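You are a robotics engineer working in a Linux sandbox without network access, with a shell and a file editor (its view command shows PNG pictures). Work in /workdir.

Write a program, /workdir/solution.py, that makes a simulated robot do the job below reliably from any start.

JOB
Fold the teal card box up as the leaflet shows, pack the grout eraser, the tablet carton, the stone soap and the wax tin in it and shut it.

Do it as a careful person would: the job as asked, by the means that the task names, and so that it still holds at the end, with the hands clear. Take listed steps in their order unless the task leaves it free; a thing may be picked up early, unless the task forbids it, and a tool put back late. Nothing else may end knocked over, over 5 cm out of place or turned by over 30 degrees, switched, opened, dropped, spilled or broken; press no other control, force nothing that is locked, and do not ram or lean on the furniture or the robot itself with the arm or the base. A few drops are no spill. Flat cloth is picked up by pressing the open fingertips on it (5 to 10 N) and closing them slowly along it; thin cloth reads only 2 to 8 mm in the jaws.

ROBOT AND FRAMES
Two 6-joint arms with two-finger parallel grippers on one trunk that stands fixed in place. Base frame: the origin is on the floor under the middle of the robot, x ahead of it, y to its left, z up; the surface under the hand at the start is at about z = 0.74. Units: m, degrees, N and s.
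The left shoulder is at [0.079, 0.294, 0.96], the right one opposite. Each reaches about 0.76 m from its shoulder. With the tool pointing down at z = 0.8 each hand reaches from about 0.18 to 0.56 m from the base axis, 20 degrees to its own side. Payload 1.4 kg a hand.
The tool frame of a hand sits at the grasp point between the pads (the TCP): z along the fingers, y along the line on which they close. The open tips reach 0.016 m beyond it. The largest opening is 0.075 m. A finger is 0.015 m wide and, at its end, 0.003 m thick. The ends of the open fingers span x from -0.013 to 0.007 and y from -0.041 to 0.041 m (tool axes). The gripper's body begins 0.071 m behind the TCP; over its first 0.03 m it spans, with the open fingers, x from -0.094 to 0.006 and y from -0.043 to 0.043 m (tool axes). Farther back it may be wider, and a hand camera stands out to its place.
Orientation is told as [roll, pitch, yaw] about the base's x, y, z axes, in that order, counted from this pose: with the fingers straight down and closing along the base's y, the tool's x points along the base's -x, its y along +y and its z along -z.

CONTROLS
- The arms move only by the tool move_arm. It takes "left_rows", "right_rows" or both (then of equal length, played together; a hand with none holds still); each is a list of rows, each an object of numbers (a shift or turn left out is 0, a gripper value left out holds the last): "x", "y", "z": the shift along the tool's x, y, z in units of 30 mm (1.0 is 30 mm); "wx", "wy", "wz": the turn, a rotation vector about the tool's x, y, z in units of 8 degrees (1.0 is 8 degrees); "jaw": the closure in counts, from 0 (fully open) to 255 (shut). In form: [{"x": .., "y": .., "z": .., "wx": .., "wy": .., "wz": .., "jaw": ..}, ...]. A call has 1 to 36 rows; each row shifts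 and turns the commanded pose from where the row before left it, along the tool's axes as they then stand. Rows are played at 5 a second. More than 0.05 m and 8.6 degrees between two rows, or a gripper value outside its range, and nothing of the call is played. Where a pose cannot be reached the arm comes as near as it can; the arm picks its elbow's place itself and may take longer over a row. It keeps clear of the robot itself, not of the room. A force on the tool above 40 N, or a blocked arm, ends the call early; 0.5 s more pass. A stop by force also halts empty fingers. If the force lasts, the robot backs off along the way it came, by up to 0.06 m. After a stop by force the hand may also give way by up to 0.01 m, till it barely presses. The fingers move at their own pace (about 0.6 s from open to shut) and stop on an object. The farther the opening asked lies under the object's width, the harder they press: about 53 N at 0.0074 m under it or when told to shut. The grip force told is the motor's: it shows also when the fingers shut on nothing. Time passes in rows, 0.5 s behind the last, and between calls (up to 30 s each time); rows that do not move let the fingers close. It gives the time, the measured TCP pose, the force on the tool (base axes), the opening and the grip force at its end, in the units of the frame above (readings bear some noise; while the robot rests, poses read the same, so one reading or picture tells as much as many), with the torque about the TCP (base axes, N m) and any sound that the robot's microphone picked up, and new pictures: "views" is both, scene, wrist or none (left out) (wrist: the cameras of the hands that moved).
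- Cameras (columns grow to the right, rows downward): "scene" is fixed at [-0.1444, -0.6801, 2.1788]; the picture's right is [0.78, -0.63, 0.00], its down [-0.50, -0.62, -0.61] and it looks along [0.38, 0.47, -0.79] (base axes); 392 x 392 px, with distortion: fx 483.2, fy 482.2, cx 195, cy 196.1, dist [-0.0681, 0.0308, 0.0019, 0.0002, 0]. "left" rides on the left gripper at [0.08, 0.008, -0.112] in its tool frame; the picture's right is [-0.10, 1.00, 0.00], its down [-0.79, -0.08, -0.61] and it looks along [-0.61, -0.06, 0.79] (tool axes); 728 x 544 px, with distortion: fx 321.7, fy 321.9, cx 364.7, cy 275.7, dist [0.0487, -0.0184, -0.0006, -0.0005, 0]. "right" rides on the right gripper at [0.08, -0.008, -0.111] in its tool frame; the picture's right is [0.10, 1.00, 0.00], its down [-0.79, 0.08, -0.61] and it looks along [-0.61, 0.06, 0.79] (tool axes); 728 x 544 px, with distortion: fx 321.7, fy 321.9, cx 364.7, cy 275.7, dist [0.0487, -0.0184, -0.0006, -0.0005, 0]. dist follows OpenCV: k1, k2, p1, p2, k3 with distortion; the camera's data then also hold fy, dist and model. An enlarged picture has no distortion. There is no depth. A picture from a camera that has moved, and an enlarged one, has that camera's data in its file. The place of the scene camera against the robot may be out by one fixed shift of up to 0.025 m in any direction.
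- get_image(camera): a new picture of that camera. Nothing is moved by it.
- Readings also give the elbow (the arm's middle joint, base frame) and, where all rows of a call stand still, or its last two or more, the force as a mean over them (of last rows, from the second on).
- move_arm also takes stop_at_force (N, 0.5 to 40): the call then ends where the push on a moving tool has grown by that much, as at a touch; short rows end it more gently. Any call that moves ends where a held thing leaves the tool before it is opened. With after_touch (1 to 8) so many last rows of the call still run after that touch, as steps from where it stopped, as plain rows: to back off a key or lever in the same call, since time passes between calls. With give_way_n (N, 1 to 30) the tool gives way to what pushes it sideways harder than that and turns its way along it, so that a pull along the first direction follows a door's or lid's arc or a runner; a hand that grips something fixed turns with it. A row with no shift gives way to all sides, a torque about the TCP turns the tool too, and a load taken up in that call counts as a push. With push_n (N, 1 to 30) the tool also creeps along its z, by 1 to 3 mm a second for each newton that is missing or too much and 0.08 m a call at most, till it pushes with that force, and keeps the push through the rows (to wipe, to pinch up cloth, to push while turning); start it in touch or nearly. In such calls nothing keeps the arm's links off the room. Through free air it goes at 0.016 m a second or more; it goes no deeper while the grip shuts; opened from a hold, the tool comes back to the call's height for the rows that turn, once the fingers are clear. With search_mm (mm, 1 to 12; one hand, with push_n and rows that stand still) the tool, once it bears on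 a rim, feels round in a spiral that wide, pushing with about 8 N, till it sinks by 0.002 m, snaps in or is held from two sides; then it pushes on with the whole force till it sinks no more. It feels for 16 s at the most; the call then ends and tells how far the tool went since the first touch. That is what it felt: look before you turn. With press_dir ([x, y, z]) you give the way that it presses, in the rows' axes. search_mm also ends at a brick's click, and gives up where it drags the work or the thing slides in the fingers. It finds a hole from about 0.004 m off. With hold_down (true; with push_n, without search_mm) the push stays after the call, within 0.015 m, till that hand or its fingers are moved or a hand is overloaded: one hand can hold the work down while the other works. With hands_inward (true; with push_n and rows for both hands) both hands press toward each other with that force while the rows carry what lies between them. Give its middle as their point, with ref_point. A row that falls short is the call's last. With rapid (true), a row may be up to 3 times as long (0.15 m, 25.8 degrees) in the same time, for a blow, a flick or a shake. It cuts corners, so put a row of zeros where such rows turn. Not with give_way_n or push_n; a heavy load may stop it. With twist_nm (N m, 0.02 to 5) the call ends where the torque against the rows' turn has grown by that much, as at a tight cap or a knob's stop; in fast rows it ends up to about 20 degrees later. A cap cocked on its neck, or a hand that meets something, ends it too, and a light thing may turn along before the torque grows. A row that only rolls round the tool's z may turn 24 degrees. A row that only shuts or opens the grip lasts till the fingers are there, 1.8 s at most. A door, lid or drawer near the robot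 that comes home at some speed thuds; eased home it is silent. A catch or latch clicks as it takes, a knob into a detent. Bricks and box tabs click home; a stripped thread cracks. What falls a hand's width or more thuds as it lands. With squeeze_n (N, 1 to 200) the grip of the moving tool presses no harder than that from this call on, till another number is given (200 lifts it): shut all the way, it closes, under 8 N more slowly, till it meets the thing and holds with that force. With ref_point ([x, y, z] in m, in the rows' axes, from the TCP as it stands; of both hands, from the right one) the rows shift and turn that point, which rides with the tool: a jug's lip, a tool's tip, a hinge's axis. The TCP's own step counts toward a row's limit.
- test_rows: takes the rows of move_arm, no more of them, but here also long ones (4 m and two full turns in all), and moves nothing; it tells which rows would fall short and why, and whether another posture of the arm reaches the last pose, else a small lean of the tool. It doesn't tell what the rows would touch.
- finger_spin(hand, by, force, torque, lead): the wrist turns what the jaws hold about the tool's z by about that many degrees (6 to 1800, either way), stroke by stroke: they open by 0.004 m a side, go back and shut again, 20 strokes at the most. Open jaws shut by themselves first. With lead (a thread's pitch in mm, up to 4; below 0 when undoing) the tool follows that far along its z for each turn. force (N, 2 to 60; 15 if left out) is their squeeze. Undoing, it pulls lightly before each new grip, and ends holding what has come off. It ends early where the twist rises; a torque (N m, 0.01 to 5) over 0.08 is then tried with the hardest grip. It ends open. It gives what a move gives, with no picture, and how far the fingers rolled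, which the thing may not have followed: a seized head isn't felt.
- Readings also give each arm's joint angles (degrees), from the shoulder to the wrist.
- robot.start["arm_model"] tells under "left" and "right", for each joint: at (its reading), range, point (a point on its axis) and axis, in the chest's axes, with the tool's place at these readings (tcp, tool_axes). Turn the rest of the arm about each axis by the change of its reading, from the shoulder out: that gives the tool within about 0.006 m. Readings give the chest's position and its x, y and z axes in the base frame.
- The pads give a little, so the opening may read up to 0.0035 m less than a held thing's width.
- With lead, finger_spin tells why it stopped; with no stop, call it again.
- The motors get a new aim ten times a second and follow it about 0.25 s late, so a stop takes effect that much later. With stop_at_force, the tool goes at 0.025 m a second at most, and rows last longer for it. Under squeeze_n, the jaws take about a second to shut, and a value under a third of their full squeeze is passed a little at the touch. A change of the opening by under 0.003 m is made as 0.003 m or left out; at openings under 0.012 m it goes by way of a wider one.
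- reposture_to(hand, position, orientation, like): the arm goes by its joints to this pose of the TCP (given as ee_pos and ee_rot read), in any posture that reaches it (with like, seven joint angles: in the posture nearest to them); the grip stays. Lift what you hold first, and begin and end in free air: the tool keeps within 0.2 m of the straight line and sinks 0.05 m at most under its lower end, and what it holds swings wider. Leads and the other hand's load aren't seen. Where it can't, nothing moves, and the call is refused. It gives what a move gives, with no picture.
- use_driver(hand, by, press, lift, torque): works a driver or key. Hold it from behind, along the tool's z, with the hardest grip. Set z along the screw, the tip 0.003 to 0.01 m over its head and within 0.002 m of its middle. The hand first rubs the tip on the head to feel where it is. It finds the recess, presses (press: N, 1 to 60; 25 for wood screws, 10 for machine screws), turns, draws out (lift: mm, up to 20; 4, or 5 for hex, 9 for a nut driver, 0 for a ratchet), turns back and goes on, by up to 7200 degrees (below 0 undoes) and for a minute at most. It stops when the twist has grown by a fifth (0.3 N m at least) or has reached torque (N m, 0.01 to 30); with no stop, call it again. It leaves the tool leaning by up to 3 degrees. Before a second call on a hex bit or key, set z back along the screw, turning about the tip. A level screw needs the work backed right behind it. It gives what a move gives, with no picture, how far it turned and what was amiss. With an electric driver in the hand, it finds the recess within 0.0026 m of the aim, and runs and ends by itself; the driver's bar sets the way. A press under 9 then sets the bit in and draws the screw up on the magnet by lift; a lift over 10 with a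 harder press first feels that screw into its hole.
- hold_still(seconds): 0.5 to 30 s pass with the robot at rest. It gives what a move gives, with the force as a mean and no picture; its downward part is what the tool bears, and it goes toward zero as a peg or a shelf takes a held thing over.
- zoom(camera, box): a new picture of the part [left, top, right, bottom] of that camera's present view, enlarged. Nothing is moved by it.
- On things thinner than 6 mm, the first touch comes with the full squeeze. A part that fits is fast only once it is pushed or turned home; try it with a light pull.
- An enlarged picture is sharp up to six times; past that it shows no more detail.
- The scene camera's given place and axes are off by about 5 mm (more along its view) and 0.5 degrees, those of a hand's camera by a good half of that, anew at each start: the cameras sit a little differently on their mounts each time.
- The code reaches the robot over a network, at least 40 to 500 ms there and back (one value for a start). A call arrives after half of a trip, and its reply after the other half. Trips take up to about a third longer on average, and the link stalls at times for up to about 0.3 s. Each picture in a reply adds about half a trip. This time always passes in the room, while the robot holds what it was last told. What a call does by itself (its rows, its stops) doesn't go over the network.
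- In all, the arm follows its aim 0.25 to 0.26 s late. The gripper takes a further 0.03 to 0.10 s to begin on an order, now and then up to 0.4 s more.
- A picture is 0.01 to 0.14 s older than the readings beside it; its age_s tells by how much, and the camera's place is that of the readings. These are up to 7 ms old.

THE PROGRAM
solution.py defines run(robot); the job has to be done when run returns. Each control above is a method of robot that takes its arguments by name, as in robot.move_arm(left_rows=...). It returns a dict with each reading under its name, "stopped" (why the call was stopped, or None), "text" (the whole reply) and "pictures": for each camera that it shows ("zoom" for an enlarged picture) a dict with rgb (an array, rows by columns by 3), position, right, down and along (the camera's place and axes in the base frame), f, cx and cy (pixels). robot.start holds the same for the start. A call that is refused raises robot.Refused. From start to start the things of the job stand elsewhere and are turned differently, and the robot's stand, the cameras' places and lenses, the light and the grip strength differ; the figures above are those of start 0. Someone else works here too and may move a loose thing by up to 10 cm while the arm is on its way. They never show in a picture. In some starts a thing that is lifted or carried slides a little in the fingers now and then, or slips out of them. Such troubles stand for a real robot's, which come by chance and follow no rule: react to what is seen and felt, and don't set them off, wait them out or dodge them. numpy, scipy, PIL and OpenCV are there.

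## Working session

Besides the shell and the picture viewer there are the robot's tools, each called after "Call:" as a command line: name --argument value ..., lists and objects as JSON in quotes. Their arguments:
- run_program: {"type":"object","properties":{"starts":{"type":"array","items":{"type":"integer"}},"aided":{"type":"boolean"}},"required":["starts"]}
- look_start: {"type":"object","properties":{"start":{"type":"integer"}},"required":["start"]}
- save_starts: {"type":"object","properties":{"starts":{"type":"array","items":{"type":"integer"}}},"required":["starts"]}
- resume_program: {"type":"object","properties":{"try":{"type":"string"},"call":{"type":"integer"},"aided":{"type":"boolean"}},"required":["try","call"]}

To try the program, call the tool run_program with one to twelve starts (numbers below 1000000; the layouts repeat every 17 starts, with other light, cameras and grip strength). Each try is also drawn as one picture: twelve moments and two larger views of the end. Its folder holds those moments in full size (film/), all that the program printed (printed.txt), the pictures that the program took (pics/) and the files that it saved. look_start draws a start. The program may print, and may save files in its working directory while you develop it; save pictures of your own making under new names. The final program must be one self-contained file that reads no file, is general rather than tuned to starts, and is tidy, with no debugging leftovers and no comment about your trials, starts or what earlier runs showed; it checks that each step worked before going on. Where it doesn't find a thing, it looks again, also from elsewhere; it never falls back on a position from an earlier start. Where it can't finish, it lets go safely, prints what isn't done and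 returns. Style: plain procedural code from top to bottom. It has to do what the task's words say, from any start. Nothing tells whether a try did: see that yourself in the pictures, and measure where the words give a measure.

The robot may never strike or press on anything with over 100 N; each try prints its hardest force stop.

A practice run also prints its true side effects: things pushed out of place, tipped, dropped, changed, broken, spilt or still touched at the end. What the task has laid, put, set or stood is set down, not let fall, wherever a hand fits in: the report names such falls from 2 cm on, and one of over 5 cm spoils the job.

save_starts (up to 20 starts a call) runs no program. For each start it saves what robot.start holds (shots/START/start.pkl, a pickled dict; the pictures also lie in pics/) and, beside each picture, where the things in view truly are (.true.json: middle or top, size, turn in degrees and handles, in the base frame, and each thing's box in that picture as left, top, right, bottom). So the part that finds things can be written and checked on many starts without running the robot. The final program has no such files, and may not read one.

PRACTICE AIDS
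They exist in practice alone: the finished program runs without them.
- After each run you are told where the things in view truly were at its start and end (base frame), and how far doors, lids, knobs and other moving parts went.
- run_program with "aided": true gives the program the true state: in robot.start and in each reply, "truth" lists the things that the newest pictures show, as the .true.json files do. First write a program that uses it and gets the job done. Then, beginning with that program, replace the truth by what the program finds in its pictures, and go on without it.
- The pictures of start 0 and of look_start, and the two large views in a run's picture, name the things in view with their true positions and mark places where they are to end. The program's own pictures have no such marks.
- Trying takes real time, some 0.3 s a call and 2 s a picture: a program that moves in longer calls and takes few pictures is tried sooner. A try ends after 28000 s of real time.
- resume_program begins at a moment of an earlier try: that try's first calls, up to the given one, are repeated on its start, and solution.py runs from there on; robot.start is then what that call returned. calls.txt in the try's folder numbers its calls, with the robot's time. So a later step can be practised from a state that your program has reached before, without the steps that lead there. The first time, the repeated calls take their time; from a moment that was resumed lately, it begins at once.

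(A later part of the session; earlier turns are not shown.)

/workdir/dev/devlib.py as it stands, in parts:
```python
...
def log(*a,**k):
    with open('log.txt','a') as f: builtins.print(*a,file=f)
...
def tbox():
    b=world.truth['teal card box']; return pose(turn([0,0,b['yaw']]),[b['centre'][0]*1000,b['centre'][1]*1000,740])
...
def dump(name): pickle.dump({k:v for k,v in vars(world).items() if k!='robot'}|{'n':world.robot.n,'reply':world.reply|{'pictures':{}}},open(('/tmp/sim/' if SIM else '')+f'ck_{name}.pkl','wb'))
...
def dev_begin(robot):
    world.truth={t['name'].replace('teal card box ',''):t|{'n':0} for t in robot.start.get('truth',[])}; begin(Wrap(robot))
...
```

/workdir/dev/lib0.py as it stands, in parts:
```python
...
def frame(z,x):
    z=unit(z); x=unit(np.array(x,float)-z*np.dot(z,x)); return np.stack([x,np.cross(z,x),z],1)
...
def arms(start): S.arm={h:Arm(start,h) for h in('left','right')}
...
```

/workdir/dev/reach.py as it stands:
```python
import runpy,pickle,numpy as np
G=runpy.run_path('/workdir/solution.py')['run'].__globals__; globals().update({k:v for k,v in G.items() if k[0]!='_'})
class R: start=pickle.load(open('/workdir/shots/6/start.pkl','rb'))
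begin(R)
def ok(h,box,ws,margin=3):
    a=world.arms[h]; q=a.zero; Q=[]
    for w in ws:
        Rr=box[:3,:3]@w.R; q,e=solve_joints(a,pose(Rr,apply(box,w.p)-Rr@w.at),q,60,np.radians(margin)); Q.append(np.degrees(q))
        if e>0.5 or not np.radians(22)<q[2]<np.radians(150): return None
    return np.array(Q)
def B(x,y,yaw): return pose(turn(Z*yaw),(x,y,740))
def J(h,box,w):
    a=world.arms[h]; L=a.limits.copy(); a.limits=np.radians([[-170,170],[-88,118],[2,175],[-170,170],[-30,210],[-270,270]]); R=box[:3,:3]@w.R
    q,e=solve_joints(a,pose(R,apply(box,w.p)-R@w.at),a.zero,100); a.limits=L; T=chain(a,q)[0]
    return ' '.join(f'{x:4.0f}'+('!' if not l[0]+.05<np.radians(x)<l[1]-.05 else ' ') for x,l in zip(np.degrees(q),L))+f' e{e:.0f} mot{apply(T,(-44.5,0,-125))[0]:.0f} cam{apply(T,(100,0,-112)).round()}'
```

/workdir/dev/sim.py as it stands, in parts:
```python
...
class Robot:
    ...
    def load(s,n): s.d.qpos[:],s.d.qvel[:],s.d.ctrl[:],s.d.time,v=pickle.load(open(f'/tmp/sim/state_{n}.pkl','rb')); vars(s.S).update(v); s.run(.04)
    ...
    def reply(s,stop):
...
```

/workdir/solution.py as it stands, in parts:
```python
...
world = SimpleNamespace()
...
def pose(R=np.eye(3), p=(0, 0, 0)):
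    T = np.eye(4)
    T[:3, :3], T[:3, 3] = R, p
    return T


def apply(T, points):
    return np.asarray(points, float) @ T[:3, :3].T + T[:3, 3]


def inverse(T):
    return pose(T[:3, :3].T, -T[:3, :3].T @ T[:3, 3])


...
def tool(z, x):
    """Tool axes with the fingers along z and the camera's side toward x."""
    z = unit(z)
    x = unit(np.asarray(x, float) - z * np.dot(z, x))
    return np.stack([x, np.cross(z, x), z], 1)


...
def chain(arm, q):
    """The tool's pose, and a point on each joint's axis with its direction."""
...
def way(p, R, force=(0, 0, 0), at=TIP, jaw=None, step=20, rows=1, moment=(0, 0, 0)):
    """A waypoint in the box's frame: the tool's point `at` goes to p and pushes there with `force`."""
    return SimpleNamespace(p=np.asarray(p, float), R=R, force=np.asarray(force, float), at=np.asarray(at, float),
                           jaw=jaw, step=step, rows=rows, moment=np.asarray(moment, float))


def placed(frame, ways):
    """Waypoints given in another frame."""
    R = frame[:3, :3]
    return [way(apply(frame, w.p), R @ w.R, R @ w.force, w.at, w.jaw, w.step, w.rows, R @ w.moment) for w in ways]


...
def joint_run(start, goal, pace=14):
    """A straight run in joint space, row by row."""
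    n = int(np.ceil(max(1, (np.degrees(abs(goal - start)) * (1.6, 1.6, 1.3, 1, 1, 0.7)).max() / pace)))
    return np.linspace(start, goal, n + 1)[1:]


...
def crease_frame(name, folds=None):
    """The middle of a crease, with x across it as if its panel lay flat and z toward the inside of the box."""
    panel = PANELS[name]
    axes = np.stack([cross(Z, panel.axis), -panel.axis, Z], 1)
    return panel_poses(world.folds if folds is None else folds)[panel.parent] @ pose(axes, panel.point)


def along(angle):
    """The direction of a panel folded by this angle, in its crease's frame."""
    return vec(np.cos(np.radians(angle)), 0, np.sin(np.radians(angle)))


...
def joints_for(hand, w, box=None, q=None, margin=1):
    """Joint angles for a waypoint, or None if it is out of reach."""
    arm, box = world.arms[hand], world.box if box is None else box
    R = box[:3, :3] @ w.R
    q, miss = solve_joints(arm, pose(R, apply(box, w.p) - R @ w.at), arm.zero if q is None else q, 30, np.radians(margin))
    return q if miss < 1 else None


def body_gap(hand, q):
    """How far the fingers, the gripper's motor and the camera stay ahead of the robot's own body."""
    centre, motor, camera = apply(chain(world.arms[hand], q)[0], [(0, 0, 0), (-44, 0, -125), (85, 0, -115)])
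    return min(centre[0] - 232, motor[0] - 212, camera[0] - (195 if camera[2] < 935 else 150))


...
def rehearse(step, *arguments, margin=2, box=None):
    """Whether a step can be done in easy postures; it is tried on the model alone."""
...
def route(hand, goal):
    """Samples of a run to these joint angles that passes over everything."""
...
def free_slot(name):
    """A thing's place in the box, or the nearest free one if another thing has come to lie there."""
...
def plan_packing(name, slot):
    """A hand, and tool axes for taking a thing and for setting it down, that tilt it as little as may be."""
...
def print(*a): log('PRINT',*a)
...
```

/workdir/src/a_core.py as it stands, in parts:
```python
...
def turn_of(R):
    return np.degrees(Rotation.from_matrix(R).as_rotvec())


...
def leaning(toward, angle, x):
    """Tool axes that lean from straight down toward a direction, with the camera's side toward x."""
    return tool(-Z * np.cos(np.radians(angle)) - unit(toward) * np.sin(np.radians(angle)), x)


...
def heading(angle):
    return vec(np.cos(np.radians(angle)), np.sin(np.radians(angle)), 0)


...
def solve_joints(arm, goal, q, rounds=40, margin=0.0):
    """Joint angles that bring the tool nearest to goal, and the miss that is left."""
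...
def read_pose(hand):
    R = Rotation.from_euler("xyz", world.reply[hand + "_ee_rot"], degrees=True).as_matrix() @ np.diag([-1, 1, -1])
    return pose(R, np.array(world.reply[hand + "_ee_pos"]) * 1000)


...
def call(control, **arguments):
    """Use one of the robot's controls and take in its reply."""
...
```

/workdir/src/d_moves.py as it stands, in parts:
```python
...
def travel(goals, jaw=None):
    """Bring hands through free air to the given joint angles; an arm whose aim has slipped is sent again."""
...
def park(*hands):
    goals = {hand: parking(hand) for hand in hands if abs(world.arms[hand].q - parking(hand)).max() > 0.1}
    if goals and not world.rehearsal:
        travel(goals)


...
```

```bash
cd /workdir; cat dev/probe1.py | head -40; grep -l test_rows dev/*.py; cat dev/mk.sh; grep -B6 -A8 "from this posture" runs/047_start41/log.txt | sed -E 's/ \| box.*//' | cut -c1-200; grep -n "GOODS = " -A8 src/c_vision.py; grep -n "def in_the_box" -A8 src/c_vision.py
```

```text
exec(open('/workdir/dev/reach.py').read())
import builtins; print=builtins.print
import re
class R: start=pickle.load(open('/workdir/shots/10/start.pkl','rb'))
begin(R); world.box=np.eye(4)
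O=pickle.load(open('/workdir/runs/037_start10/probe.pkl','rb')); D=[]
for y,z,Rr,lean,toward,az,t in O:
    m=re.search(r"\(row (\d+): ([^;]*); short by ([\d.]+)",t)
    if not m: D.append((y,z,lean,toward,az,None,t[:30])); continue
    x=400-10*(int(m[1])-1)+float(m[3])*1000
    D.append((y,z,lean,toward,az,x,m[2],Rr,int(m[1])))
for d in D:
    if d[5] is None or 'body' not in d[6]: continue
    y,z,lean,toward,az,x,why,Rr,row=d; T=pose(Rr,(x,y,z)); a=world.arms['left'].told; q,e=solve_joints(a,T,a.zero,100); P=chain(a,q)[1]
    print(y,z,lean,toward.astype(int)[:2],az,'x',round(x),'cam',apply(T,(85,0,-115)).round(),'mot',apply(T,(-44.5,0,-125)).round(),'w',P[3].round(),P[4].round(),np.degrees(q).round().astype(int)[:4])
from collections import Counter
print(Counter(d[6] for d in D))
dev/e1.py
dev/j1.py
dev/n2.py
#!/bin/bash
cd /workdir; cat src/[a-y]_*.py dev/devlib.py "$@" > solution.py; python3 -m py_compile solution.py
CKPT shape_lid 397 t 943.5 real 2379
400 pack r [163 -207 34] e[2 6 5] r[0 -1 0] F[-1 -1 1] w66 g0
  OFFSET tablet carton (array([ 5. , -0.1]), -1) true [ 3.6  1.  -0.5] 0 tilt 0
402 pack r [167 -204 31] e[3 4 6] r[-1 -1 0] F[-1 -1 0] w66 g0
407 pack r [167 -204 10] e[-3 1 -2] r[0 1 0] F[-2 0 0] w41 g23
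408 pack r [167 -204 78] e[-1 2 -6] r[-1 2 0] F[0 0 -2] w41 g23
   TEXT right hand out of reach, approached as far as the arm can: row 4 (row 4: the arm can't take that pose from this posture; short by 0.035 m and 4.0 degrees)
PRINT Trouble with packing the tablet carton: out of reach.
410 back_off r [-2 6 12] e[-8 -9 5] r[-1 0 -1] F[-4 -5 3] w41 g58
411 back_off r [-2 6 12] e[-8 -9 -7] r[-1 0 -1] F[-1 -2 1] w61 g0
412 back_off r [-2 6 24] e[-8 -9 -8] r[-1 0 -1] F[3 4 -2] w61 g0
413 back_off r [-10 5 58] e[-7 -5 -7] r[-1 0 -1] F[0 0 -1] w61 g0
413 back_off r [-10 5 118] e[-7 -5 -67] r[-1 0 -1] F[0 0 -1] w61 g0
  GOODS carton[-0.  1.]-0 | carton[-19. -18.   2.]5t0 t 969.0 n 414
  SURVEY [371. 129.] 0 box 7,9,0 z0 t0 back:22 be-:82 wing-:91? lid:21? flap:60? wing+:93? top:82 | err 0.4,1.0,0.1  sh 0.58 t 976.3 n 419
242:GOODS = {"tablet carton": SimpleNamespace(size=(66, 42, 19), hue=132, slot=(-36, 25)),
243-         "stone soap": SimpleNamespace(size=(62, 38, 18), hue=272, slot=(37, 28)),
244-         "grout eraser": SimpleNamespace(size=(58, 30, 19), hue=219, slot=(-36, -24)),
245-         "wax tin": SimpleNamespace(size=(44, 44, 19), hue=19, slot=(37, -22))}
246-TRAY_FLOOR = 4.0
247-TRAY_TOP = np.array(list(product(np.linspace(-85, 85, 9), np.linspace(-110, 110, 11), [12])))
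248-
249-
250-def good_corners(name):
257:def in_the_box(name, half=(86, 64)):
258-    return (abs(apply(inverse(world.box) @ world.goods[name], good_corners(name))[:, :2]) < half).all()
259-
260-
261-def hull_score(shot, evidence, corners):
262-    """The evidence that a convex thing with these corners covers, and its area in the picture."""
263-    hull = cv2.convexHull((project(shot.picture, apply(shot.view, corners))[0] * 16).astype(np.int32))
264-    mask = cv2.fillConvexPoly(np.zeros(evidence.shape, np.uint8), hull, 1, shift=4)
265-    return covered(evidence, mask), cv2.contourArea(hull) / 256
```

```bash
cd /workdir; cat > /tmp/t1.py <<'EOF'
import runpy,pickle,numpy as np,os
os.chdir('/tmp')
G=runpy.run_path('/workdir/solution.py')['run'].__globals__; globals().update({k:v for k,v in G.items() if k not in('print','__name__')})
d=pickle.load(open('/workdir/runs/047_start41/ck_n397.pkl','rb')); vars(world).update(d)
name='tablet carton'; place=free_slot(name); world.rehearsal=0
hand,pick,put=plan_packing(name,place); lying=inverse(world.box)@world.goods[name]; slot=pose(p=place)
q0=joints_for(hand,placed(lying,[way(74*Z,pick)])[0]); q1=joints_for(hand,placed(slot,[way(74*Z,put)])[0])
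world.arms[hand].q=q0
print(hand,np.degrees(world.arms[hand].limits).T)
st=route(hand,q1)
for a,b in zip(st,st[1:]):
    for q in joint_run(a,b): print(np.degrees(q),chain(world.arms[hand],q)[0][:3,3],round(body_gap(hand,q)))
d=pickle.load(open('/workdir/runs/047_start41/ck_n132.pkl','rb')); vars(world).update(d); world.rehearsal=0
for cam in (-1,1):
    print(cam,rehearse(turn_ear,'front ear-',cam))
    name='front ear-'; frame=crease_frame(name,{"side-":(world.folds["side-"]+90)/2}); up=np.sign(frame[2,1])*Y
    for h in (55,3):
        w=placed(frame,[way(along(-13)*(34+4*cam)+h*up,tool(-up,cam*along(-13)))])[0]; q=joints_for('left',w)
        if q is not None: T=chain(world.arms['left'],q)[0]; print(h,np.degrees(q),body_gap('left',q),apply(T,[(0,0,0),(-44,0,-125),(85,0,-115),(-94,43,-85),(-94,-43,-85)]).round().tolist(), chain(world.arms['left'],q)[1].round().tolist())
EOF
python3 /tmp/t1.py; cat dev/j1.py | head -30
```

```text
right [[-148.  -88.    2.  -88.    2. -118.]
 [ 173.  118.  175.   88.  178.  118.]]
[32.  64.7 39.  68.3 89.3  1.6] [486.9 -20.7 833.3] 196
[40.5 66.2 35.8 71.4 92.9 19. ] [439.3  42.1 833.1] 143
[49.  67.7 32.6 74.6 96.6 36.3] [386.1  98.3 832.6] 85
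[ 57.5  69.2  29.4  77.7 100.2  53.6] [328.5 147.1 832. ] 23
-1 True
55 [ 38.9  -2.4 142.1  39.4  88.4 -85. ] 21.487453910475125 [[260.0, 202.0, 836.0], [233.0, 166.0, 961.0], [303.0, 274.0, 951.0], [243.0, 100.0, 921.0], [171.0, 147.0, 919.0]] [[68.0, 300.0, 918.0], [83.0, 287.0, 959.0], [71.0, 294.0, 1223.0], [231.0, 166.0, 1076.0], [263.0, 141.0, 1003.0], [233.0, 166.0, 966.0]]
3 [ 38.9   8.1 147.3  23.7  88.4 -84.9] 22.461133332245566 [[261.0, 201.0, 784.0], [234.0, 165.0, 909.0], [304.0, 274.0, 899.0], [244.0, 100.0, 869.0], [172.0, 146.0, 867.0]] [[68.0, 300.0, 918.0], [83.0, 287.0, 959.0], [108.0, 263.0, 1221.0], [232.0, 166.0, 1024.0], [264.0, 141.0, 951.0], [234.0, 165.0, 914.0]]
1 False
55 [ 18.4  -1.1 141.   39.4  88.3  74.5] 21.648576920981327 [[254.0, 193.0, 836.0], [275.0, 230.0, 961.0], [206.0, 122.0, 950.0], [267.0, 295.0, 920.0], [339.0, 249.0, 922.0]] [[68.0, 300.0, 918.0], [86.0, 294.0, 959.0], [78.0, 295.0, 1223.0], [273.0, 231.0, 1076.0], [312.0, 218.0, 1003.0], [275.0, 230.0, 967.0]]
3 [ 18.5   9.2 146.1  24.   88.3  74.6] 11.56555298759696 [[255.0, 192.0, 784.0], [276.0, 230.0, 909.0], [207.0, 121.0, 898.0], [268.0, 295.0, 868.0], [340.0, 249.0, 870.0]] [[68.0, 300.0, 918.0], [86.0, 294.0, 959.0], [123.0, 280.0, 1220.0], [274.0, 230.0, 1024.0], [313.0, 218.0, 951.0], [276.0, 230.0, 915.0]]
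import re
def run(robot):
    dev_begin(robot); world.box=tbox(); park('left','right'); r=robot
    def rows(h,poses):
        T=world.arms[h].command; out=[]
        for G in poses:
            c=inverse(T)@G; out.append(dict(zip(("x","y","z","wx","wy","wz"),map(float,np.r_[c[:3,3]/30,turn_of(c[:3,:3])/8])))); T=G
        return out
    first=True
    for h,R,tag,ys in (('left',tool(-Z,-X),'cam back',(0,100,200,300,400,500)),('left',tool(-Z,Y),'cam left',(100,200,300,400)),('right',leaning(-X-Y,45,X-Y),'lean45',(100,30,-50))):
        for y in ys:
            s=''
            for z in (760,800,860):
                t=r.test_rows(**{h+'_rows':rows(h,[pose(R,(400,y,z))]+[pose(R,(x,y,z)) for x in range(340,139,-20)])})['text']
                if first: log(t); first=False
                m=re.search(r'row (\d+): ([^;]*); short by ([\d.]+)',t)
                s+=f' | z{z} '+(f'x{380-20*int(m[1])+float(m[3])*1000:.0f} {m[2][-22:]}' if m else t[:60])
            log(tag,y,s)
    pic('scene')
```

```bash
cd /workdir; cat > dev/q1.py <<'EOF'
import re
def run(robot):
    dev_begin(robot); world.box=tbox(); park('left','right'); r=robot
    rng=np.random.default_rng(int(abs(robot.start['left_ee_pos'][0]*1e5+robot.start['right_ee_pos'][1]*1e6)))
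    def rows(h,poses):
        T=world.arms[h].command; out=[]
        for G in poses:
            c=inverse(T)@G; out.append(dict(zip(("x","y","z","wx","wy","wz"),map(float,np.r_[c[:3,3]/30,turn_of(c[:3,:3])/8])))); T=G
        return out
    h='left'; arm=world.arms[h]
    def loop(tag):
        m=[]
        for s in (1,-2,1):
            call('move_arm',left_rows=[{'x':s*0.6,'y':s*0.6,'z':s*0.6}]*1+[{'x':0.}]*2); m.append(read_pose(h)[:3,3])
        log(tag,'loop centre',(m[0]+m[1])/2-P[:3,3],'end',m[2]-P[:3,3])
    P=pose(leaning(Y,25,-X),(380,250,930)); q=solve_joints(arm.told,P,arm.q)[0]
    travel({h:q}); P=arm.command; log('after travel',read_pose(h)[:3,3]-P[:3,3]); loop('travel')
    def repo(T):
        t=world.reply['t']; call('reposture_to',hand=h,position=list(map(float,T[:3,3]/1000)),orientation=list(map(float,Rotation.from_matrix(T[:3,:3]@np.diag([-1,1,-1])).as_euler('xyz',degrees=True))),like=list(map(float,world.reply[h+'_joint angles'])))
        log('repo',read_pose(h)[:3,3]-T[:3,3],turn_of(read_pose(h)[:3,:3]@T[:3,:3].T),'dt',world.reply['t']-t,world.reply['stopped'])
    for d in (0.3,-0.5,0):
        call('move_arm',left_rows=[{'x':d,'y':-d,'z':d,'wx':d}]+[{'x':0.}]*2); repo(P); loop(f'repo{d}')
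    park('left'); O=[]
    while len(O)<150:
        h='left' if len(O)%3 else 'right'; y=rng.uniform(20,480) if h=='left' else rng.uniform(-250,130); z=rng.choice([765,790,830,900]); lean=rng.choice([0,0,15,30,45]); az,cam=rng.uniform(0,360,2)
        R=leaning(heading(az),lean,heading(cam)); a=world.arms[h]; q,e=solve_joints(a.told,pose(R,(330,y,z)),a.zero,40,0.05)
        if e>1: continue
        mid=chain(a.told,(a.q+q)/2)[0]
        t=r.test_rows(**{h+'_rows':rows(h,[pose(mid[:3,:3],(380,(y+a.command[1,3])/2,950)),pose(R,(330,y,z))]+[pose(R,(x,y,z)) for x in range(315,150,-15)])})['text']
        O.append((h,y,z,R,t))
    pickle.dump(O,open('probe.pkl','wb'))
EOF
dev/mk.sh dev/q1.py
```

```text
(no output)
```

Call:
run_program --starts '[34,35,37,40,44]' --aided true

```text
start 34: the program ran to its end; ended at 69 s after 173 calls; force stops 0; side effects: none; picture: runs/048_start34/film.png
truly, at the start (base frame, m): teal card box middle [0.411, 0.209, 0.741], turned -112.0 degrees; grout eraser middle [0.47, -0.053, 0.753], turned -101.0 degrees; teal card box inside top [0.413, 0.208, 0.743], turned -112.0 degrees; tablet carton middle [0.381, -0.138, 0.753], turned -101.0 degrees; stone soap middle [0.451, -0.152, 0.753], turned -101.0 degrees; wax tin middle [0.399, -0.04, 0.753], turned 169.0 degrees; teal card box right front ear middle [0.285, 0.143, 0.741], turned to -0.0 degrees (shut 90.0, open 0.0); teal card box right side middle [0.37, 0.108, 0.741], turned to 0.0 degrees (shut 90.0, open 0.0); teal card box front wall middle [0.329, 0.243, 0.741], turned to -0.0 degrees (shut 90.0, open 0.0); teal card box wall top middle [0.305, 0.252, 0.741], turned to -0.0 degrees (shut 90.0, open 0.0); teal card box inner wall middle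 [0.281, 0.262, 0.741], turned to -0.0 degrees (shut 90.0, open 0.0); grey goods tray middle [0.425, -0.096, 0.746], turned 169.0 degrees; teal card box right back ear middle [0.452, 0.074, 0.741], turned to 0.0 degrees (shut 90.0, open 0.0); teal card box back wall middle [0.494, 0.175, 0.741], turned to -0.0 degrees (shut 90.0, open 0.0); teal card box left front ear middle [0.368, 0.344, 0.741], turned to -0.0 degrees (shut 90.0, open 0.0); teal card box left side middle [0.453, 0.31, 0.741], turned to 0.0 degrees (shut 90.0, open 0.0)
truly, at the end (base frame, m): teal card box middle [0.411, 0.209, 0.741], turned -112.0 degrees; grout eraser middle [0.47, -0.053, 0.753], turned -101.0 degrees; teal card box inside top [0.413, 0.208, 0.743], turned -112.0 degrees; tablet carton middle [0.381, -0.138, 0.753], turned -101.0 degrees; stone soap middle [0.451, -0.152, 0.753], turned -101.0 degrees; wax tin middle [0.399, -0.04, 0.753], turned 169.0 degrees; teal card box left front ear middle [0.368, 0.344, 0.741], turned to -0.0 degrees (shut 90.0, open 0.0); teal card box inner wall middle [0.281, 0.262, 0.741], turned to -0.0 degrees (shut 90.0, open 0.0); teal card box wall top middle [0.305, 0.252, 0.741], turned to -0.0 degrees (shut 90.0, open 0.0); teal card box front wall middle [0.329, 0.243, 0.741], turned to -0.0 degrees (shut 90.0, open 0.0); teal card box left side middle [0.453, 0.31, 0.741], turned to 0.0 degrees (shut 90.0, open 0.0); teal card box left back ear middle [0.535, 0.276, 0.741], turned to 0.0 degrees (shut 90.0, open 0.0); teal card box right front ear middle [0.285, 0.143, 0.741], turned to -0.0 degrees (shut 90.0, open 0.0); teal card box back wall middle [0.494, 0.175, 0.741], turned to -0.0 degrees (shut 90.0, open 0.0); teal card box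 right side middle [0.37, 0.108, 0.741], turned to 0.0 degrees (shut 90.0, open 0.0); grey goods tray middle [0.425, -0.096, 0.746], turned 169.0 degrees
truly, parts that move: teal card box right front ear turns from 90 (shut) to 0 (open) degrees: -0 at the start, -0 to -0 on the way, -0 at the end; teal card box right side turns from 90 (shut) to 0 (open) degrees: 0 at the start, 0 to 0 on the way, 0 at the end; teal card box front wall turns from 90 (shut) to 0 (open) degrees: -0 at the start, -0 to -0 on the way, -0 at the end; teal card box wall top turns from 90 (shut) to 0 (open) degrees: -0 at the start, -0 to -0 on the way, -0 at the end; teal card box inner wall turns from 90 (shut) to 0 (open) degrees: -0 at the start, -0 to -0 on the way, -0 at the end; teal card box right back ear turns from 90 (shut) to 0 (open) degrees: 0 at the start, 0 to 0 on the way, 0 at the end; teal card box back wall turns from 90 (shut) to 0 (open) degrees: -0 at the start, -0 to -0 on the way, -0 at the end; teal card box left front ear turns from 90 (shut) to 0 (open) degrees: -0 at the start, -0 to -0 on the way, -0 at the end

start 35: the program ran to its end; ended at 38 s after 173 calls; force stops 0; side effects: none; picture: runs/048_start35/film.png
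truly, at the start (base frame, m): teal card box middle [0.42, 0.203, 0.741], turned -64.0 degrees; grout eraser middle [0.568, -0.175, 0.753], turned 175.0 degrees; teal card box inside top [0.421, 0.204, 0.743], turned -64.0 degrees; tablet carton middle [0.475, -0.095, 0.753], turned 175.0 degrees; stone soap middle [0.469, -0.167, 0.753], turned 175.0 degrees; wax tin middle [0.574, -0.104, 0.753], turned 85.0 degrees; teal card box inner wall middle [0.293, 0.143, 0.741], turned to 0.0 degrees (shut 90.0, open 0.0); teal card box wall top middle [0.316, 0.154, 0.741], turned to -0.0 degrees (shut 90.0, open 0.0); teal card box front wall middle [0.339, 0.165, 0.741], turned to -0.0 degrees (shut 90.0, open 0.0); teal card box right front ear middle [0.384, 0.065, 0.741], turned to -0.0 degrees (shut 90.0, open 0.0); teal card box left front ear middle [0.29, 0.262, 0.741], turned to -0.0 degrees (shut 90.0, open 0.0); teal card box right side middle [0.467, 0.105, 0.741], turned to 0.0 degrees (shut 90.0, open 0.0); teal card box left side middle [0.373, 0.302, 0.741], turned to 0.0 degrees (shut 90.0, open 0.0); teal card box back wall middle [0.5, 0.242, 0.741], turned to -0.0 degrees (shut 90.0, open 0.0); teal card box right back ear middle [0.547, 0.143, 0.741], turned to 0.0 degrees (shut 90.0, open 0.0); teal card box left back ear middle [0.453, 0.34, 0.741], turned to 0.0 degrees (shut 90.0, open 0.0)
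truly, at the end (base frame, m): teal card box middle [0.42, 0.203, 0.741], turned -64.0 degrees; grout eraser middle [0.568, -0.175, 0.753], turned 175.0 degrees; teal card box inside top [0.421, 0.204, 0.743], turned -64.0 degrees; tablet carton middle [0.475, -0.095, 0.753], turned 175.0 degrees; stone soap middle [0.469, -0.167, 0.753], turned 175.0 degrees; wax tin middle [0.574, -0.104, 0.753], turned 85.0 degrees; teal card box left side middle [0.373, 0.302, 0.741], turned to 0.0 degrees (shut 90.0, open 0.0); teal card box left front ear middle [0.29, 0.262, 0.741], turned to -0.0 degrees (shut 90.0, open 0.0); teal card box left back ear middle [0.453, 0.34, 0.741], turned to 0.0 degrees (shut 90.0, open 0.0); teal card box left lid wing middle [0.536, 0.368, 0.741], turned to 0.0 degrees (shut 90.0, open 0.0); teal card box front wall middle [0.339, 0.165, 0.741], turned to -0.0 degrees (shut 90.0, open 0.0); teal card box back wall middle [0.5, 0.242, 0.741], turned to -0.0 degrees (shut 90.0, open 0.0); teal card box wall top middle [0.316, 0.154, 0.741], turned to -0.0 degrees (shut 90.0, open 0.0); teal card box inner wall middle [0.293, 0.143, 0.741], turned to 0.0 degrees (shut 90.0, open 0.0); teal card box lid middle [0.576, 0.278, 0.741], turned to -0.0 degrees (shut 90.0, open 0.0); grey goods tray middle [0.522, -0.135, 0.746], turned 85.0 degrees
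truly, parts that move: teal card box inner wall turns from 90 (shut) to 0 (open) degrees: 0 at the start, 0 to 0 on the way, 0 at the end; teal card box wall top turns from 90 (shut) to 0 (open) degrees: -0 at the start, -0 to -0 on the way, -0 at the end; teal card box front wall turns from 90 (shut) to 0 (open) degrees: -0 at the start, -0 to -0 on the way, -0 at the end; teal card box right front ear turns from 90 (shut) to 0 (open) degrees: -0 at the start, -0 to -0 on the way, -0 at the end; teal card box left front ear turns from 90 (shut) to 0 (open) degrees: -0 at the start, -0 to -0 on the way, -0 at the end; teal card box right side turns from 90 (shut) to 0 (open) degrees: 0 at the start, 0 to 0 on the way, 0 at the end; teal card box left side turns from 90 (shut) to 0 (open) degrees: 0 at the start, 0 to 0 on the way, 0 at the end; teal card box back wall turns from 90 (shut) to 0 (open) degrees: -0 at the start, -0 to -0 on the way, -0 at the end

start 37: the program ran to its end; ended at 60 s after 173 calls; force stops 0; side effects: none; picture: runs/048_start37/film.png
truly, at the start (base frame, m): teal card box middle [0.356, 0.309, 0.741], turned -6.0 degrees; grout eraser middle [0.328, 0.017, 0.753], turned 31.0 degrees; teal card box inside top [0.356, 0.31, 0.743], turned -6.0 degrees; tablet carton middle [0.45, 0.008, 0.753], turned 31.0 degrees; stone soap middle [0.413, 0.069, 0.753], turned 31.0 degrees; wax tin middle [0.365, -0.044, 0.753], turned -59.0 degrees; grey goods tray middle [0.389, 0.012, 0.746], turned -59.0 degrees; teal card box front wall middle [0.348, 0.22, 0.741], turned to -0.0 degrees (shut 90.0, open 0.0); teal card box wall top middle [0.345, 0.194, 0.741], turned to -0.0 degrees (shut 90.0, open 0.0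); teal card box inner wall middle [0.343, 0.169, 0.741], turned to 0.0 degrees (shut 90.0, open 0.0); teal card box left front ear middle [0.239, 0.228, 0.741], turned to -0.0 degrees (shut 90.0, open 0.0); teal card box left side middle [0.248, 0.319, 0.741], turned to 0.0 degrees (shut 90.0, open 0.0); teal card box right front ear middle [0.456, 0.207, 0.741], turned to -0.0 degrees (shut 90.0, open 0.0); teal card box right side middle [0.465, 0.298, 0.741], turned to 0.0 degrees (shut 90.0, open 0.0); teal card box back wall middle [0.365, 0.398, 0.741], turned to -0.0 degrees (shut 90.0, open 0.0); teal card box left back ear middle [0.256, 0.408, 0.741], turned to 0.0 degrees (shut 90.0, open 0.0)
truly, at the end (base frame, m): teal card box middle [0.356, 0.309, 0.741], turned -6.0 degrees; grout eraser middle [0.328, 0.017, 0.753], turned 31.0 degrees; teal card box inside top [0.356, 0.31, 0.743], turned -6.0 degrees; tablet carton middle [0.45, 0.008, 0.753], turned 31.0 degrees; stone soap middle [0.413, 0.069, 0.753], turned 31.0 degrees; wax tin middle [0.365, -0.044, 0.753], turned -59.0 degrees; teal card box left back ear middle [0.256, 0.408, 0.741], turned to 0.0 degrees (shut 90.0, open 0.0); teal card box back wall middle [0.365, 0.398, 0.741], turned to -0.0 degrees (shut 90.0, open 0.0); teal card box left lid wing middle [0.275, 0.493, 0.741], turned to 0.0 degrees (shut 90.0, open 0.0); teal card box lid middle [0.373, 0.481, 0.741], turned to -0.0 degrees (shut 90.0, open 0.0); teal card box left side middle [0.248, 0.319, 0.741], turned to 0.0 degrees (shut 90.0, open 0.0); teal card box lid flap middle [0.381, 0.56, 0.741], turned to 0.0 degrees (shut 90.0, open 0.0); teal card box right lid wing middle [0.471, 0.474, 0.741], turned to 0.0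 degrees (shut 90.0, open 0.0); teal card box right back ear middle [0.473, 0.386, 0.741], turned to 0.0 degrees (shut 90.0, open 0.0); teal card box right side middle [0.465, 0.298, 0.741], turned to 0.0 degrees (shut 90.0, open 0.0); teal card box left front ear middle [0.239, 0.228, 0.741], turned to -0.0 degrees (shut 90.0, open 0.0)
truly, parts that move: teal card box front wall turns from 90 (shut) to 0 (open) degrees: -0 at the start, -0 to -0 on the way, -0 at the end; teal card box wall top turns from 90 (shut) to 0 (open) degrees: -0 at the start, -0 to -0 on the way, -0 at the end; teal card box inner wall turns from 90 (shut) to 0 (open) degrees: 0 at the start, 0 to 0 on the way, 0 at the end; teal card box left front ear turns from 90 (shut) to 0 (open) degrees: -0 at the start, -0 to -0 on the way, -0 at the end; teal card box left side turns from 90 (shut) to 0 (open) degrees: 0 at the start, 0 to 0 on the way, 0 at the end; teal card box right front ear turns from 90 (shut) to 0 (open) degrees: -0 at the start, -0 to -0 on the way, -0 at the end; teal card box right side turns from 90 (shut) to 0 (open) degrees: 0 at the start, 0 to 0 on the way, 0 at the end; teal card box back wall turns from 90 (shut) to 0 (open) degrees: -0 at the start, -0 to -0 on the way, -0 at the end

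start 40: the program ran to its end; ended at 71 s after 173 calls; force stops 0; side effects: none; picture: runs/048_start40/film.png
truly, at the start (base frame, m): teal card box middle [0.367, -0.004, 0.741], turned -111.0 degrees; grout eraser middle [0.466, -0.254, 0.753], turned -9.0 degrees; teal card box inside top [0.369, -0.005, 0.743], turned -111.0 degrees; tablet carton middle [0.553, -0.34, 0.753], turned -9.0 degrees; stone soap middle [0.565, -0.269, 0.753], turned -9.0 degrees; wax tin middle [0.455, -0.325, 0.753], turned -99.0 degrees; teal card box front wall middle [0.284, 0.028, 0.741], turned to -0.0 degrees (shut 90.0, open 0.0); teal card box wall top middle [0.26, 0.038, 0.741], turned to -0.0 degrees (shut 90.0, open 0.0); teal card box inner wall middle [0.237, 0.047, 0.741], turned to 0.0 degrees (shut 90.0, open 0.0); teal card box right front ear middle [0.242, -0.072, 0.741], turned to -0.0 degrees (shut 90.0, open 0.0); teal card box right side middle [0.328, -0.106, 0.741], turned to 0.0 degrees (shut 90.0, open 0.0); teal card box left front ear middle [0.322, 0.131, 0.741], turned to -0.0 degrees (shut 90.0, open 0.0); teal card box left side middle [0.407, 0.097, 0.741], turned to 0.0 degrees (shut 90.0, open 0.0); teal card box back wall middle [0.451, -0.037, 0.741], turned to -0.0 degrees (shut 90.0, open 0.0); teal card box right back ear middle [0.41, -0.138, 0.741], turned to 0.0 degrees (shut 90.0, open 0.0); teal card box left back ear middle [0.49, 0.065, 0.741], turned to 0.0 degrees (shut 90.0, open 0.0)
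truly, at the end (base frame, m): teal card box middle [0.367, -0.004, 0.741], turned -111.0 degrees; grout eraser middle [0.466, -0.254, 0.753], turned -9.0 degrees; teal card box inside top [0.369, -0.005, 0.743], turned -111.0 degrees; tablet carton middle [0.553, -0.34, 0.753], turned -9.0 degrees; stone soap middle [0.565, -0.269, 0.753], turned -9.0 degrees; wax tin middle [0.455, -0.325, 0.753], turned -99.0 degrees; grey goods tray middle [0.51, -0.297, 0.746], turned -99.0 degrees; teal card box right back ear middle [0.41, -0.138, 0.741], turned to 0.0 degrees (shut 90.0, open 0.0); teal card box left front ear middle [0.322, 0.131, 0.741], turned to -0.0 degrees (shut 90.0, open 0.0); teal card box right side middle [0.328, -0.106, 0.741], turned to 0.0 degrees (shut 90.0, open 0.0); teal card box right lid wing middle [0.495, -0.16, 0.741], turned to 0.0 degrees (shut 90.0, open 0.0); teal card box left side middle [0.407, 0.097, 0.741], turned to 0.0 degrees (shut 90.0, open 0.0); teal card box right front ear middle [0.242, -0.072, 0.741], turned to -0.0 degrees (shut 90.0, open 0.0)
truly, parts that move: teal card box front wall turns from 90 (shut) to 0 (open) degrees: -0 at the start, -0 to -0 on the way, -0 at the end; teal card box wall top turns from 90 (shut) to 0 (open) degrees: -0 at the start, -0 to -0 on the way, -0 at the end; teal card box inner wall turns from 90 (shut) to 0 (open) degrees: 0 at the start, 0 to 0 on the way, 0 at the end; teal card box right front ear turns from 90 (shut) to 0 (open) degrees: -0 at the start, -0 to -0 on the way, -0 at the end; teal card box right side turns from 90 (shut) to 0 (open) degrees: 0 at the start, 0 to 0 on the way, 0 at the end; teal card box left front ear turns from 90 (shut) to 0 (open) degrees: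 -0 at the start, -0 to -0 on the way, -0 at the end; teal card box left side turns from 90 (shut) to 0 (open) degrees: 0 at the start, 0 to 0 on the way, 0 at the end; teal card box back wall turns from 90 (shut) to 0 (open) degrees: -0 at the start, -0 to -0 on the way, -0 at the end

start 44: the program ran to its end; ended at 47 s after 173 calls; force stops 0; side effects: none; picture: runs/048_start44/film.png
truly, at the start (base frame, m): teal card box middle [0.511, 0.164, 0.741], turned -72.0 degrees; grout eraser middle [0.542, -0.214, 0.753], turned 136.0 degrees; teal card box inside top [0.512, 0.164, 0.743], turned -72.0 degrees; tablet carton middle [0.519, -0.093, 0.753], turned 136.0 degrees; stone soap middle [0.47, -0.145, 0.753], turned 136.0 degrees; wax tin middle [0.591, -0.162, 0.753], turned 46.0 degrees; teal card box inner wall middle [0.377, 0.119, 0.741], turned to 0.0 degrees (shut 90.0, open 0.0); teal card box wall top middle [0.402, 0.127, 0.741], turned to -0.0 degrees (shut 90.0, open 0.0); teal card box front wall middle [0.426, 0.135, 0.741], turned to -0.0 degrees (shut 90.0, open 0.0); teal card box left front ear middle [0.389, 0.238, 0.741], turned to -0.0 degrees (shut 90.0, open 0.0); teal card box right front ear middle [0.458, 0.031, 0.741], turned to -0.0 degrees (shut 90.0, open 0.0); teal card box left side middle [0.476, 0.267, 0.741], turned to 0.0 degrees (shut 90.0, open 0.0); teal card box right side middle [0.545, 0.06, 0.741], turned to 0.0 degrees (shut 90.0, open 0.0); teal card box back wall middle [0.596, 0.192, 0.741], turned to -0.0 degrees (shut 90.0, open 0.0); teal card box left back ear middle [0.56, 0.295, 0.741], turned to 0.0 degrees (shut 90.0, open 0.0); grey goods tray middle [0.53, -0.154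, 0.746], turned 46.0 degrees
truly, at the end (base frame, m): teal card box middle [0.511, 0.164, 0.741], turned -72.0 degrees; grout eraser middle [0.542, -0.214, 0.753], turned 136.0 degrees; teal card box inside top [0.512, 0.164, 0.743], turned -72.0 degrees; tablet carton middle [0.519, -0.093, 0.753], turned 136.0 degrees; stone soap middle [0.47, -0.145, 0.753], turned 136.0 degrees; wax tin middle [0.591, -0.162, 0.753], turned 46.0 degrees; teal card box left front ear middle [0.389, 0.238, 0.741], turned to -0.0 degrees (shut 90.0, open 0.0); teal card box left side middle [0.476, 0.267, 0.741], turned to 0.0 degrees (shut 90.0, open 0.0); teal card box left back ear middle [0.56, 0.295, 0.741], turned to 0.0 degrees (shut 90.0, open 0.0); teal card box wall top middle [0.402, 0.127, 0.741], turned to -0.0 degrees (shut 90.0, open 0.0); teal card box front wall middle [0.426, 0.135, 0.741], turned to -0.0 degrees (shut 90.0, open 0.0); teal card box inner wall middle [0.377, 0.119, 0.741], turned to 0.0 degrees (shut 90.0, open 0.0); grey goods tray middle [0.53, -0.154, 0.746], turned 46.0 degrees; teal card box left lid wing middle [0.646, 0.313, 0.741], turned to 0.0 degrees (shut 90.0, open 0.0); teal card box back wall middle [0.596, 0.192, 0.741], turned to -0.0 degrees (shut 90.0, open 0.0)
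truly, parts that move: teal card box inner wall turns from 90 (shut) to 0 (open) degrees: 0 at the start, 0 to 0 on the way, 0 at the end; teal card box wall top turns from 90 (shut) to 0 (open) degrees: -0 at the start, -0 to -0 on the way, -0 at the end; teal card box front wall turns from 90 (shut) to 0 (open) degrees: -0 at the start, -0 to -0 on the way, -0 at the end; teal card box left front ear turns from 90 (shut) to 0 (open) degrees: -0 at the start, -0 to -0 on the way, -0 at the end; teal card box right front ear turns from 90 (shut) to 0 (open) degrees: -0 at the start, -0 to -0 on the way, -0 at the end; teal card box left side turns from 90 (shut) to 0 (open) degrees: 0 at the start, 0 to 0 on the way, 0 at the end; teal card box right side turns from 90 (shut) to 0 (open) degrees: 0 at the start, 0 to 0 on the way, 0 at the end; teal card box back wall turns from 90 (shut) to 0 (open) degrees: -0 at the start, -0 to -0 on the way, -0 at the end
```

```bash
cd /workdir; for s in 34 35 37; do cat runs/048_start$s/log.txt | cut -c1-220; done; cat > /tmp/t2.py <<'EOF'
import runpy,pickle,numpy as np,os,glob,re
os.chdir('/tmp')
G=runpy.run_path('/workdir/solution.py')['run'].__globals__; globals().update({k:v for k,v in G.items() if k not in('print','__name__')})
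d=pickle.load(open('/workdir/runs/047_start41/ck_n397.pkl','rb')); vars(world).update(d)
from collections import Counter
C=Counter(); D=[]
for p in glob.glob('/workdir/runs/048*/probe.pkl'):
  for h,y,z,R,t in pickle.load(open(p,'rb')):
    m=re.search(r"row (\d+): ([^;]*); short by ([\d.]+)",t)
    why=re.sub(r'\d','N',m[2]) if m else 'ok'; row=int(m[1]) if m else 14; C[why,row<=2]+=1
    if row<=2: continue
    x=330-15*(row-2)+(float(m[3])*1000 if m else 15)
    D.append((h,y,z,R,x,why))
print(C); pickle.dump(D,open('/tmp/probe.pkl','wb'))
out=[]
for h,y,z,R,x,why in D:
    if 'body' not in why: continue
    T=pose(R,(x,y,z)); a=world.arms[h].told; q,e=solve_joints(a,T,a.zero,100)
    ce,mo,ca=apply(T,[(0,0,0),(-44,0,-125),(85,0,-115)]); co=apply(T,[(-94,43,-85),(-94,-43,-85)]); co=co[co[:,0].argmin()]
    out.append((min(ce[0]-232,mo[0]-212,ca[0]-(195 if ca[2]<935 else 150)),h[0],ce.round(),mo.round(),ca.round(),co.round(),chain(a,q)[1][3].round()))
out.sort(key=lambda o:-o[0]); print(len(out),np.percentile([o[0] for o in out],[5,25,50,75,90,95,100]))
for o in out[:25]: print(round(o[0]),*o[1:])
EOF
python3 /tmp/t2.py
```

```text
after travel [-3.   1.   1.3]
travel loop centre [-17.7   8.  -28.6] end [-35.6  17.3 -50.5]
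repo [-1.8 -0.2  0.6] [-0.5 -0.4 -0.1] dt 1.1999999999999993 None
repo0.3 loop centre [-17.1   5.7 -26.4] end [-35.2  13.8 -50. ]
repo [-0.9  2.9  0.1] [ 0.4 -0.7 -0.2] dt 1.0 None
repo-0.5 loop centre [-17.5   7.7 -27.3] end [-35.3  15.8 -50. ]
repo [-1.8  2.5 -0.7] [ 0.4 -0.7 -0.2] dt 1.0999999999999979 None
repo0 loop centre [-17.7   6.5 -27.9] end [-35.3  15.9 -50.9]
after travel [-6.9  9.4  3.1]
travel loop centre [-20.3  11.1 -23.9] end [-37.   16.4 -50.1]
repo [-2.   0.8  0.4] [-0.7 -0.5 -0.2] dt 1.0000000000000009 None
repo0.3 loop centre [-17.6   4.1 -25.3] end [-36.4  12.3 -48.9]
repo [-1.5  3.  -0.7] [ 0.4 -0.4  0.1] dt 0.9000000000000004 None
repo-0.5 loop centre [-19.3   9.3 -26.6] end [-34.2  18.8 -49.7]
repo [-1.1  3.2 -0.5] [ 0.4 -0.5 -0. ] dt 1.0 None
repo0 loop centre [-17.7   9.9 -27.2] end [-34.9  17.4 -50.8]
after travel [-3.9  2.8  2.1]
travel loop centre [-18.1   8.8 -25.7] end [-35.9  17.7 -49.9]
repo [-1.6  0.8  0.2] [-0.8 -0.5 -0.3] dt 1.1999999999999993 None
repo0.3 loop centre [-16.9   6.2 -25. ] end [-35.8  13.6 -49.4]
repo [-1.1  3.2 -0.1] [ 0.6 -0.5  0.2] dt 1.0 None
repo-0.5 loop centre [-17.6   9.1 -28.4] end [-35.7  17.2 -51.3]
repo [-1.8  2.8 -1.1] [ 0.5 -0.4  0.1] dt 1.0 None
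repo0 loop centre [-18.9   7.9 -27.1] end [-35.8  16.6 -50.4]
Counter({("the arm would meet the robot's body", False): 533, ('ok', False): 143, ('joint N at its end (N is at the shoulder)', True): 48, ('joint N at its end (N is at the shoulder)', False): 25, ("the arm would meet the robot's body", True): 1})
533 [-87.3 -42.  -19.5  -7.   10.7  20.6  31.9]
32 r [ 269. -140.  765.] [244. -74. 877.] [ 322. -176.  893.] [179. -71. 836.] [254. -51. 989.]
31 l [270.  63. 765.] [243.  28. 890.] [322. 130. 880.] [179.  15. 850.] [ 243.   28. 1005.]
30 r [266. 106. 790.] [242. 143. 915.] [312.  34. 905.] [179. 162. 875.] [ 242.  143. 1030.]
30 r [ 274. -201.  765.] [ 242. -170.  890.] [ 335. -260.  880.] [ 176. -167.  850.] [ 242. -170. 1005.]
30 r [275. -37. 790.] [242.  -8. 915.] [339. -94. 905.] [176.  -7. 875.] [ 242.   -8. 1030.]
30 r [265.  30. 765.] [242.  68. 890.] [309. -42. 880.] [179.  88. 850.] [ 242.   68. 1005.]
30 r [267.  30. 790.] [242.  66. 915.] [315. -40. 905.] [178.  83. 875.] [ 242.   66. 1030.]
30 l [275. 164. 790.] [242. 135. 915.] [340. 219. 905.] [176. 135. 875.] [ 242.  135. 1030.]
29 l [270.  82. 765.] [241.  48. 890.] [325. 147. 880.] [176.  38. 850.] [ 241.   49. 1005.]
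29 l [270. 203. 790.] [241. 170. 915.] [326. 267. 905.] [176. 161. 875.] [ 241.  170. 1030.]
29 l [276.  94. 790.] [241.  68. 915.] [344. 146. 905.] [175.  72. 875.] [ 241.   68. 1030.]
29 l [268.  29. 790.] [241.  -5. 915.] [321.  96. 905.] [176. -17. 875.] [ 241.   -5. 1030.]
28 l [274.  92. 790.] [240.  64. 915.] [339. 147. 905.] [174.  65. 875.] [ 240.   64. 1030.]
28 l [261. 125. 790.] [240.  86. 915.] [301. 200. 905.] [179.  62. 875.] [ 240.   86. 1030.]
28 l [264.  66. 790.] [240.  29. 915.] [310. 137. 905.] [177.  10. 875.] [ 240.   29. 1030.]
28 l [272. 110. 765.] [240.  80. 890.] [334. 169. 880.] [174.  77. 850.] [ 240.   80. 1005.]
28 l [260.  69. 765.] [241.  29. 890.] [297. 145. 880.] [180.   3. 850.] [ 241.   29. 1005.]
28 r [260.  41. 790.] [252. 102. 907.] [329.  -1. 908.] [182. 108. 876.] [ 266.  128. 1019.]
27 r [276.  41. 765.] [239.  65. 890.] [347.  -6. 880.] [174.  57. 850.] [ 239.   65. 1005.]
26 r [ 276. -153.  790.] [ 238. -131.  915.] [ 350. -195.  905.] [ 173. -144.  875.] [ 238. -131. 1030.]
26 l [275. 158. 790.] [238. 135. 915.] [347. 202. 905.] [172. 145. 875.] [ 238.  135. 1030.]
24 r [ 256. -129.  765.] [240. -88. 890.] [ 287. -208.  880.] [181. -57. 850.] [ 240.  -88. 1005.]
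24 l [259. 278. 790.] [236. 241. 915.] [304. 350. 905.] [173. 221. 875.] [ 236.  241. 1030.]
24 l [270. 285. 790.] [236. 172. 851.] [306. 252. 924.] [176. 191. 806.] [260. 118. 944.]
23 r [ 255. -234.  765.] [ 258. -153.  870.] [ 351. -244.  871.] [ 183. -163.  853.] [ 298. -114.  971.]
```

```bash
cd /workdir; cat > /tmp/t3.py <<'EOF'
exec(open('/tmp/t2.py').read().split('from collections')[0])
D=pickle.load(open('/tmp/probe.pkl','rb'))
P={'ce':(0,0,0),'mo':(-44,0,-125),'ca':(85,0,-115),'c1':(-94,43,-85),'c2':(-94,-43,-85)}
rows=[]
for h,y,z,R,x,why in D:
    T=pose(R,(x,y,z)); pts={k:apply(T,v) for k,v in P.items()}; rows.append((h,'body' in why,pts,why))
def gap(p,c=183): return min(p['ce'][0]-232,p['mo'][0]-212,p['ca'][0]-(195 if p['ca'][2]<935 else 150),p['c1'][0]-c,p['c2'][0]-c)
B=[r for r in rows if r[1]]; g=np.array([gap(r[2]) for r in B]); print(np.percentile(g,[5,25,50,75,90,95,99,100]))
for r in sorted(B,key=lambda r:-gap(r[2]))[:8]: print(round(gap(r[2])),r[0],*[f'{k}{v.round()}' for k,v in r[2].items()])
# least x that each point has been seen to reach, by |y| and z
for k in('ce','mo','ca','c'):
    pts=np.array([r[2][kk] for r in rows for kk in r[2] if kk==k or k=='c' and kk in('c1','c2')])
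    print(k)
    for z0,z1 in((700,800),(800,860),(860,920),(920,1100)):
        print('  z',z0,[int(pts[m,0].min()) if (m:=(abs(pts[:,1])>=a)&(abs(pts[:,1])<a+50)&(pts[:,2]>=z0)&(pts[:,2]<z1)).any() else None for a in range(0,550,50)])
EOF
python3 /tmp/t3.py; cat dev/feas.py
```

```text
[-87.9 -45.8 -23.  -11.   -4.   -0.5   3.1  12.5]
13 left ce[330. 101. 765.] mo[225.  64. 836.] ca[282. 172. 879.] c1[259.  -1. 814.] c2[208.  46. 763.]
11 right ce[295. -18. 765.] mo[223.  72. 830.] ca[233. -41. 892.] c1[208.  83. 755.] c2[279. 112. 795.]
5 right ce[ 237. -246.  765.] mo[ 255. -291.  888.] ca[ 294. -169.  872.] c1[ 268. -351.  841.] c2[ 189. -323.  863.]
4 left ce[236. 316. 790.] mo[221. 384. 903.] ca[208. 256. 917.] c1[191. 428. 847.] c2[276. 421. 862.]
3 left ce[281. 218. 765.] mo[215. 120. 825.] ca[237. 222. 901.] c1[265.  85. 778.] c2[191. 120. 752.]
3 right ce[ 246. -180.  790.] mo[252. -85. 882.] ca[ 301. -198.  921.] c1[186. -73. 844.] c2[263. -49. 815.]
3 left ce[235. 146. 765.] mo[245.  77. 878.] ca[270. 203. 891.] c1[270.  30. 822.] c2[187.  45. 838.]
3 left ce[235. 102. 790.] mo[252.  47. 910.] ca[288. 171. 903.] c1[267.  -9. 859.] c2[187.  16. 881.]
ce
  z 700 [176, 165, 165, 165, 176, 196, 189, 179, 165, 165, None]
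  z 800 [172, 179, 185, 178, 175, 190, 177, 172, 165, 165, None]
  z 860 [165, 165, 165, 165, 165, 165, 165, 165, 165, 165, None]
  z 920 [None, None, None, None, None, None, None, None, None, None, None]
mo
  z 700 [None, None, None, None, None, None, None, None, None, None, None]
  z 800 [206, 194, 202, 209, None, 229, 257, 257, 190, None, None]
  z 860 [179, 182, 187, 181, 194, 223, 202, 214, 180, 107, 125]
  z 920 [70, 57, 54, 118, 134, 157, 143, 150, 97, 152, 145]
ca
  z 700 [180, None, None, 177, None, 203, None, None, None, None, None]
  z 800 [180, 174, 181, 176, 172, 169, 171, 169, 121, None, 110]
  z 860 [91, 76, 85, 86, 106, 113, 110, 88, 74, 73, 165]
  z 920 [66, 40, 55, 60, 80, 118, 114, 72, 47, 86, 97]
c
  z 700 [166, 208, 175, 247, 215, 243, 239, 308, 157, None, None]
  z 800 [163, 167, 169, 164, 184, 176, 177, 185, 153, 223, 86]
  z 860 [56, 37, 31, 116, 150, 144, 150, 153, 166, 144, 142]
  z 920 [34, 56, 83, 63, 93, 134, 115, 112, 48, 84, 105]
exec(open('/workdir/dev/reach.py').read())
import builtins,sys,time,os; print=builtins.print
S={'side+':80,'side-':80}; FE=S|{'front ear+':86,'front ear-':86}; LK={k:90 for k in FE}|{'front':90,'top':90,'inner':90}; BE=LK|{'back ear+':86,'back ear-':86}; BK=BE|{'back':45,'lid':8}
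def sides():
    for n in ('side+','side-'): raise_side(n)
def wings():
    for n in ('wing+','wing-'): bend_up(n,154,20,-10,19)
T={'sides':({},sides,(),(-100,-90,-80)),'fe':(S,fold_ears,('front',),(-40,-30,-20,-10,0,10,20)),'sf':(FE,start_front,(),(-50,-40,-30,-20,-10,0)),'lock':(FE|{'front':39},lock_front,(),(-50,-40,-30,-20,-10,0)),
 'be':(LK,fold_ears,('back',),(-40,-30,-20,-10,0,10,20)),'back':(BE,choose,(raise_back,[(15,),(25,),(35,)]),(-50,-40,-30,-20,-10,0,10)),'wings':(BK,wings,(),(-120,-110,-100,-90,-80,-70)),'flap':(BK,bend_up,("flap",154,20,18,19),(-50,-40,-30,-20,-10,0)),
 'shut':(BK,shut_lid,(),(-40,-30,-20,-10,0,10,20))}
world.box=np.eye(4); world.reply=world.reply|{'left_opening':0.04}
xs=range(*map(int,os.environ.get("XS","290 451 20").split()))
for k in sys.argv[1:]:
    F,step,args,yaws=T[k]; t0=time.time(); print(k,'x',list(xs),'yaw',yaws)
    for y in range(380,60,-40):
        row=[]
        for yaw in yaws:
            r=''
            for x in xs:
                world.folds=dict.fromkeys(PANELS,0.)|F; b=on_table(x,y,yaw)
                r+='.' if not rehearse(step,*args,margin=2,box=b) else '#' if rehearse(step,*args,margin=7,box=b) else 'o'
            row.append(r)
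        print(f'{y:4d}',' '.join(row))
    print(round(time.time()-t0),'s')
```

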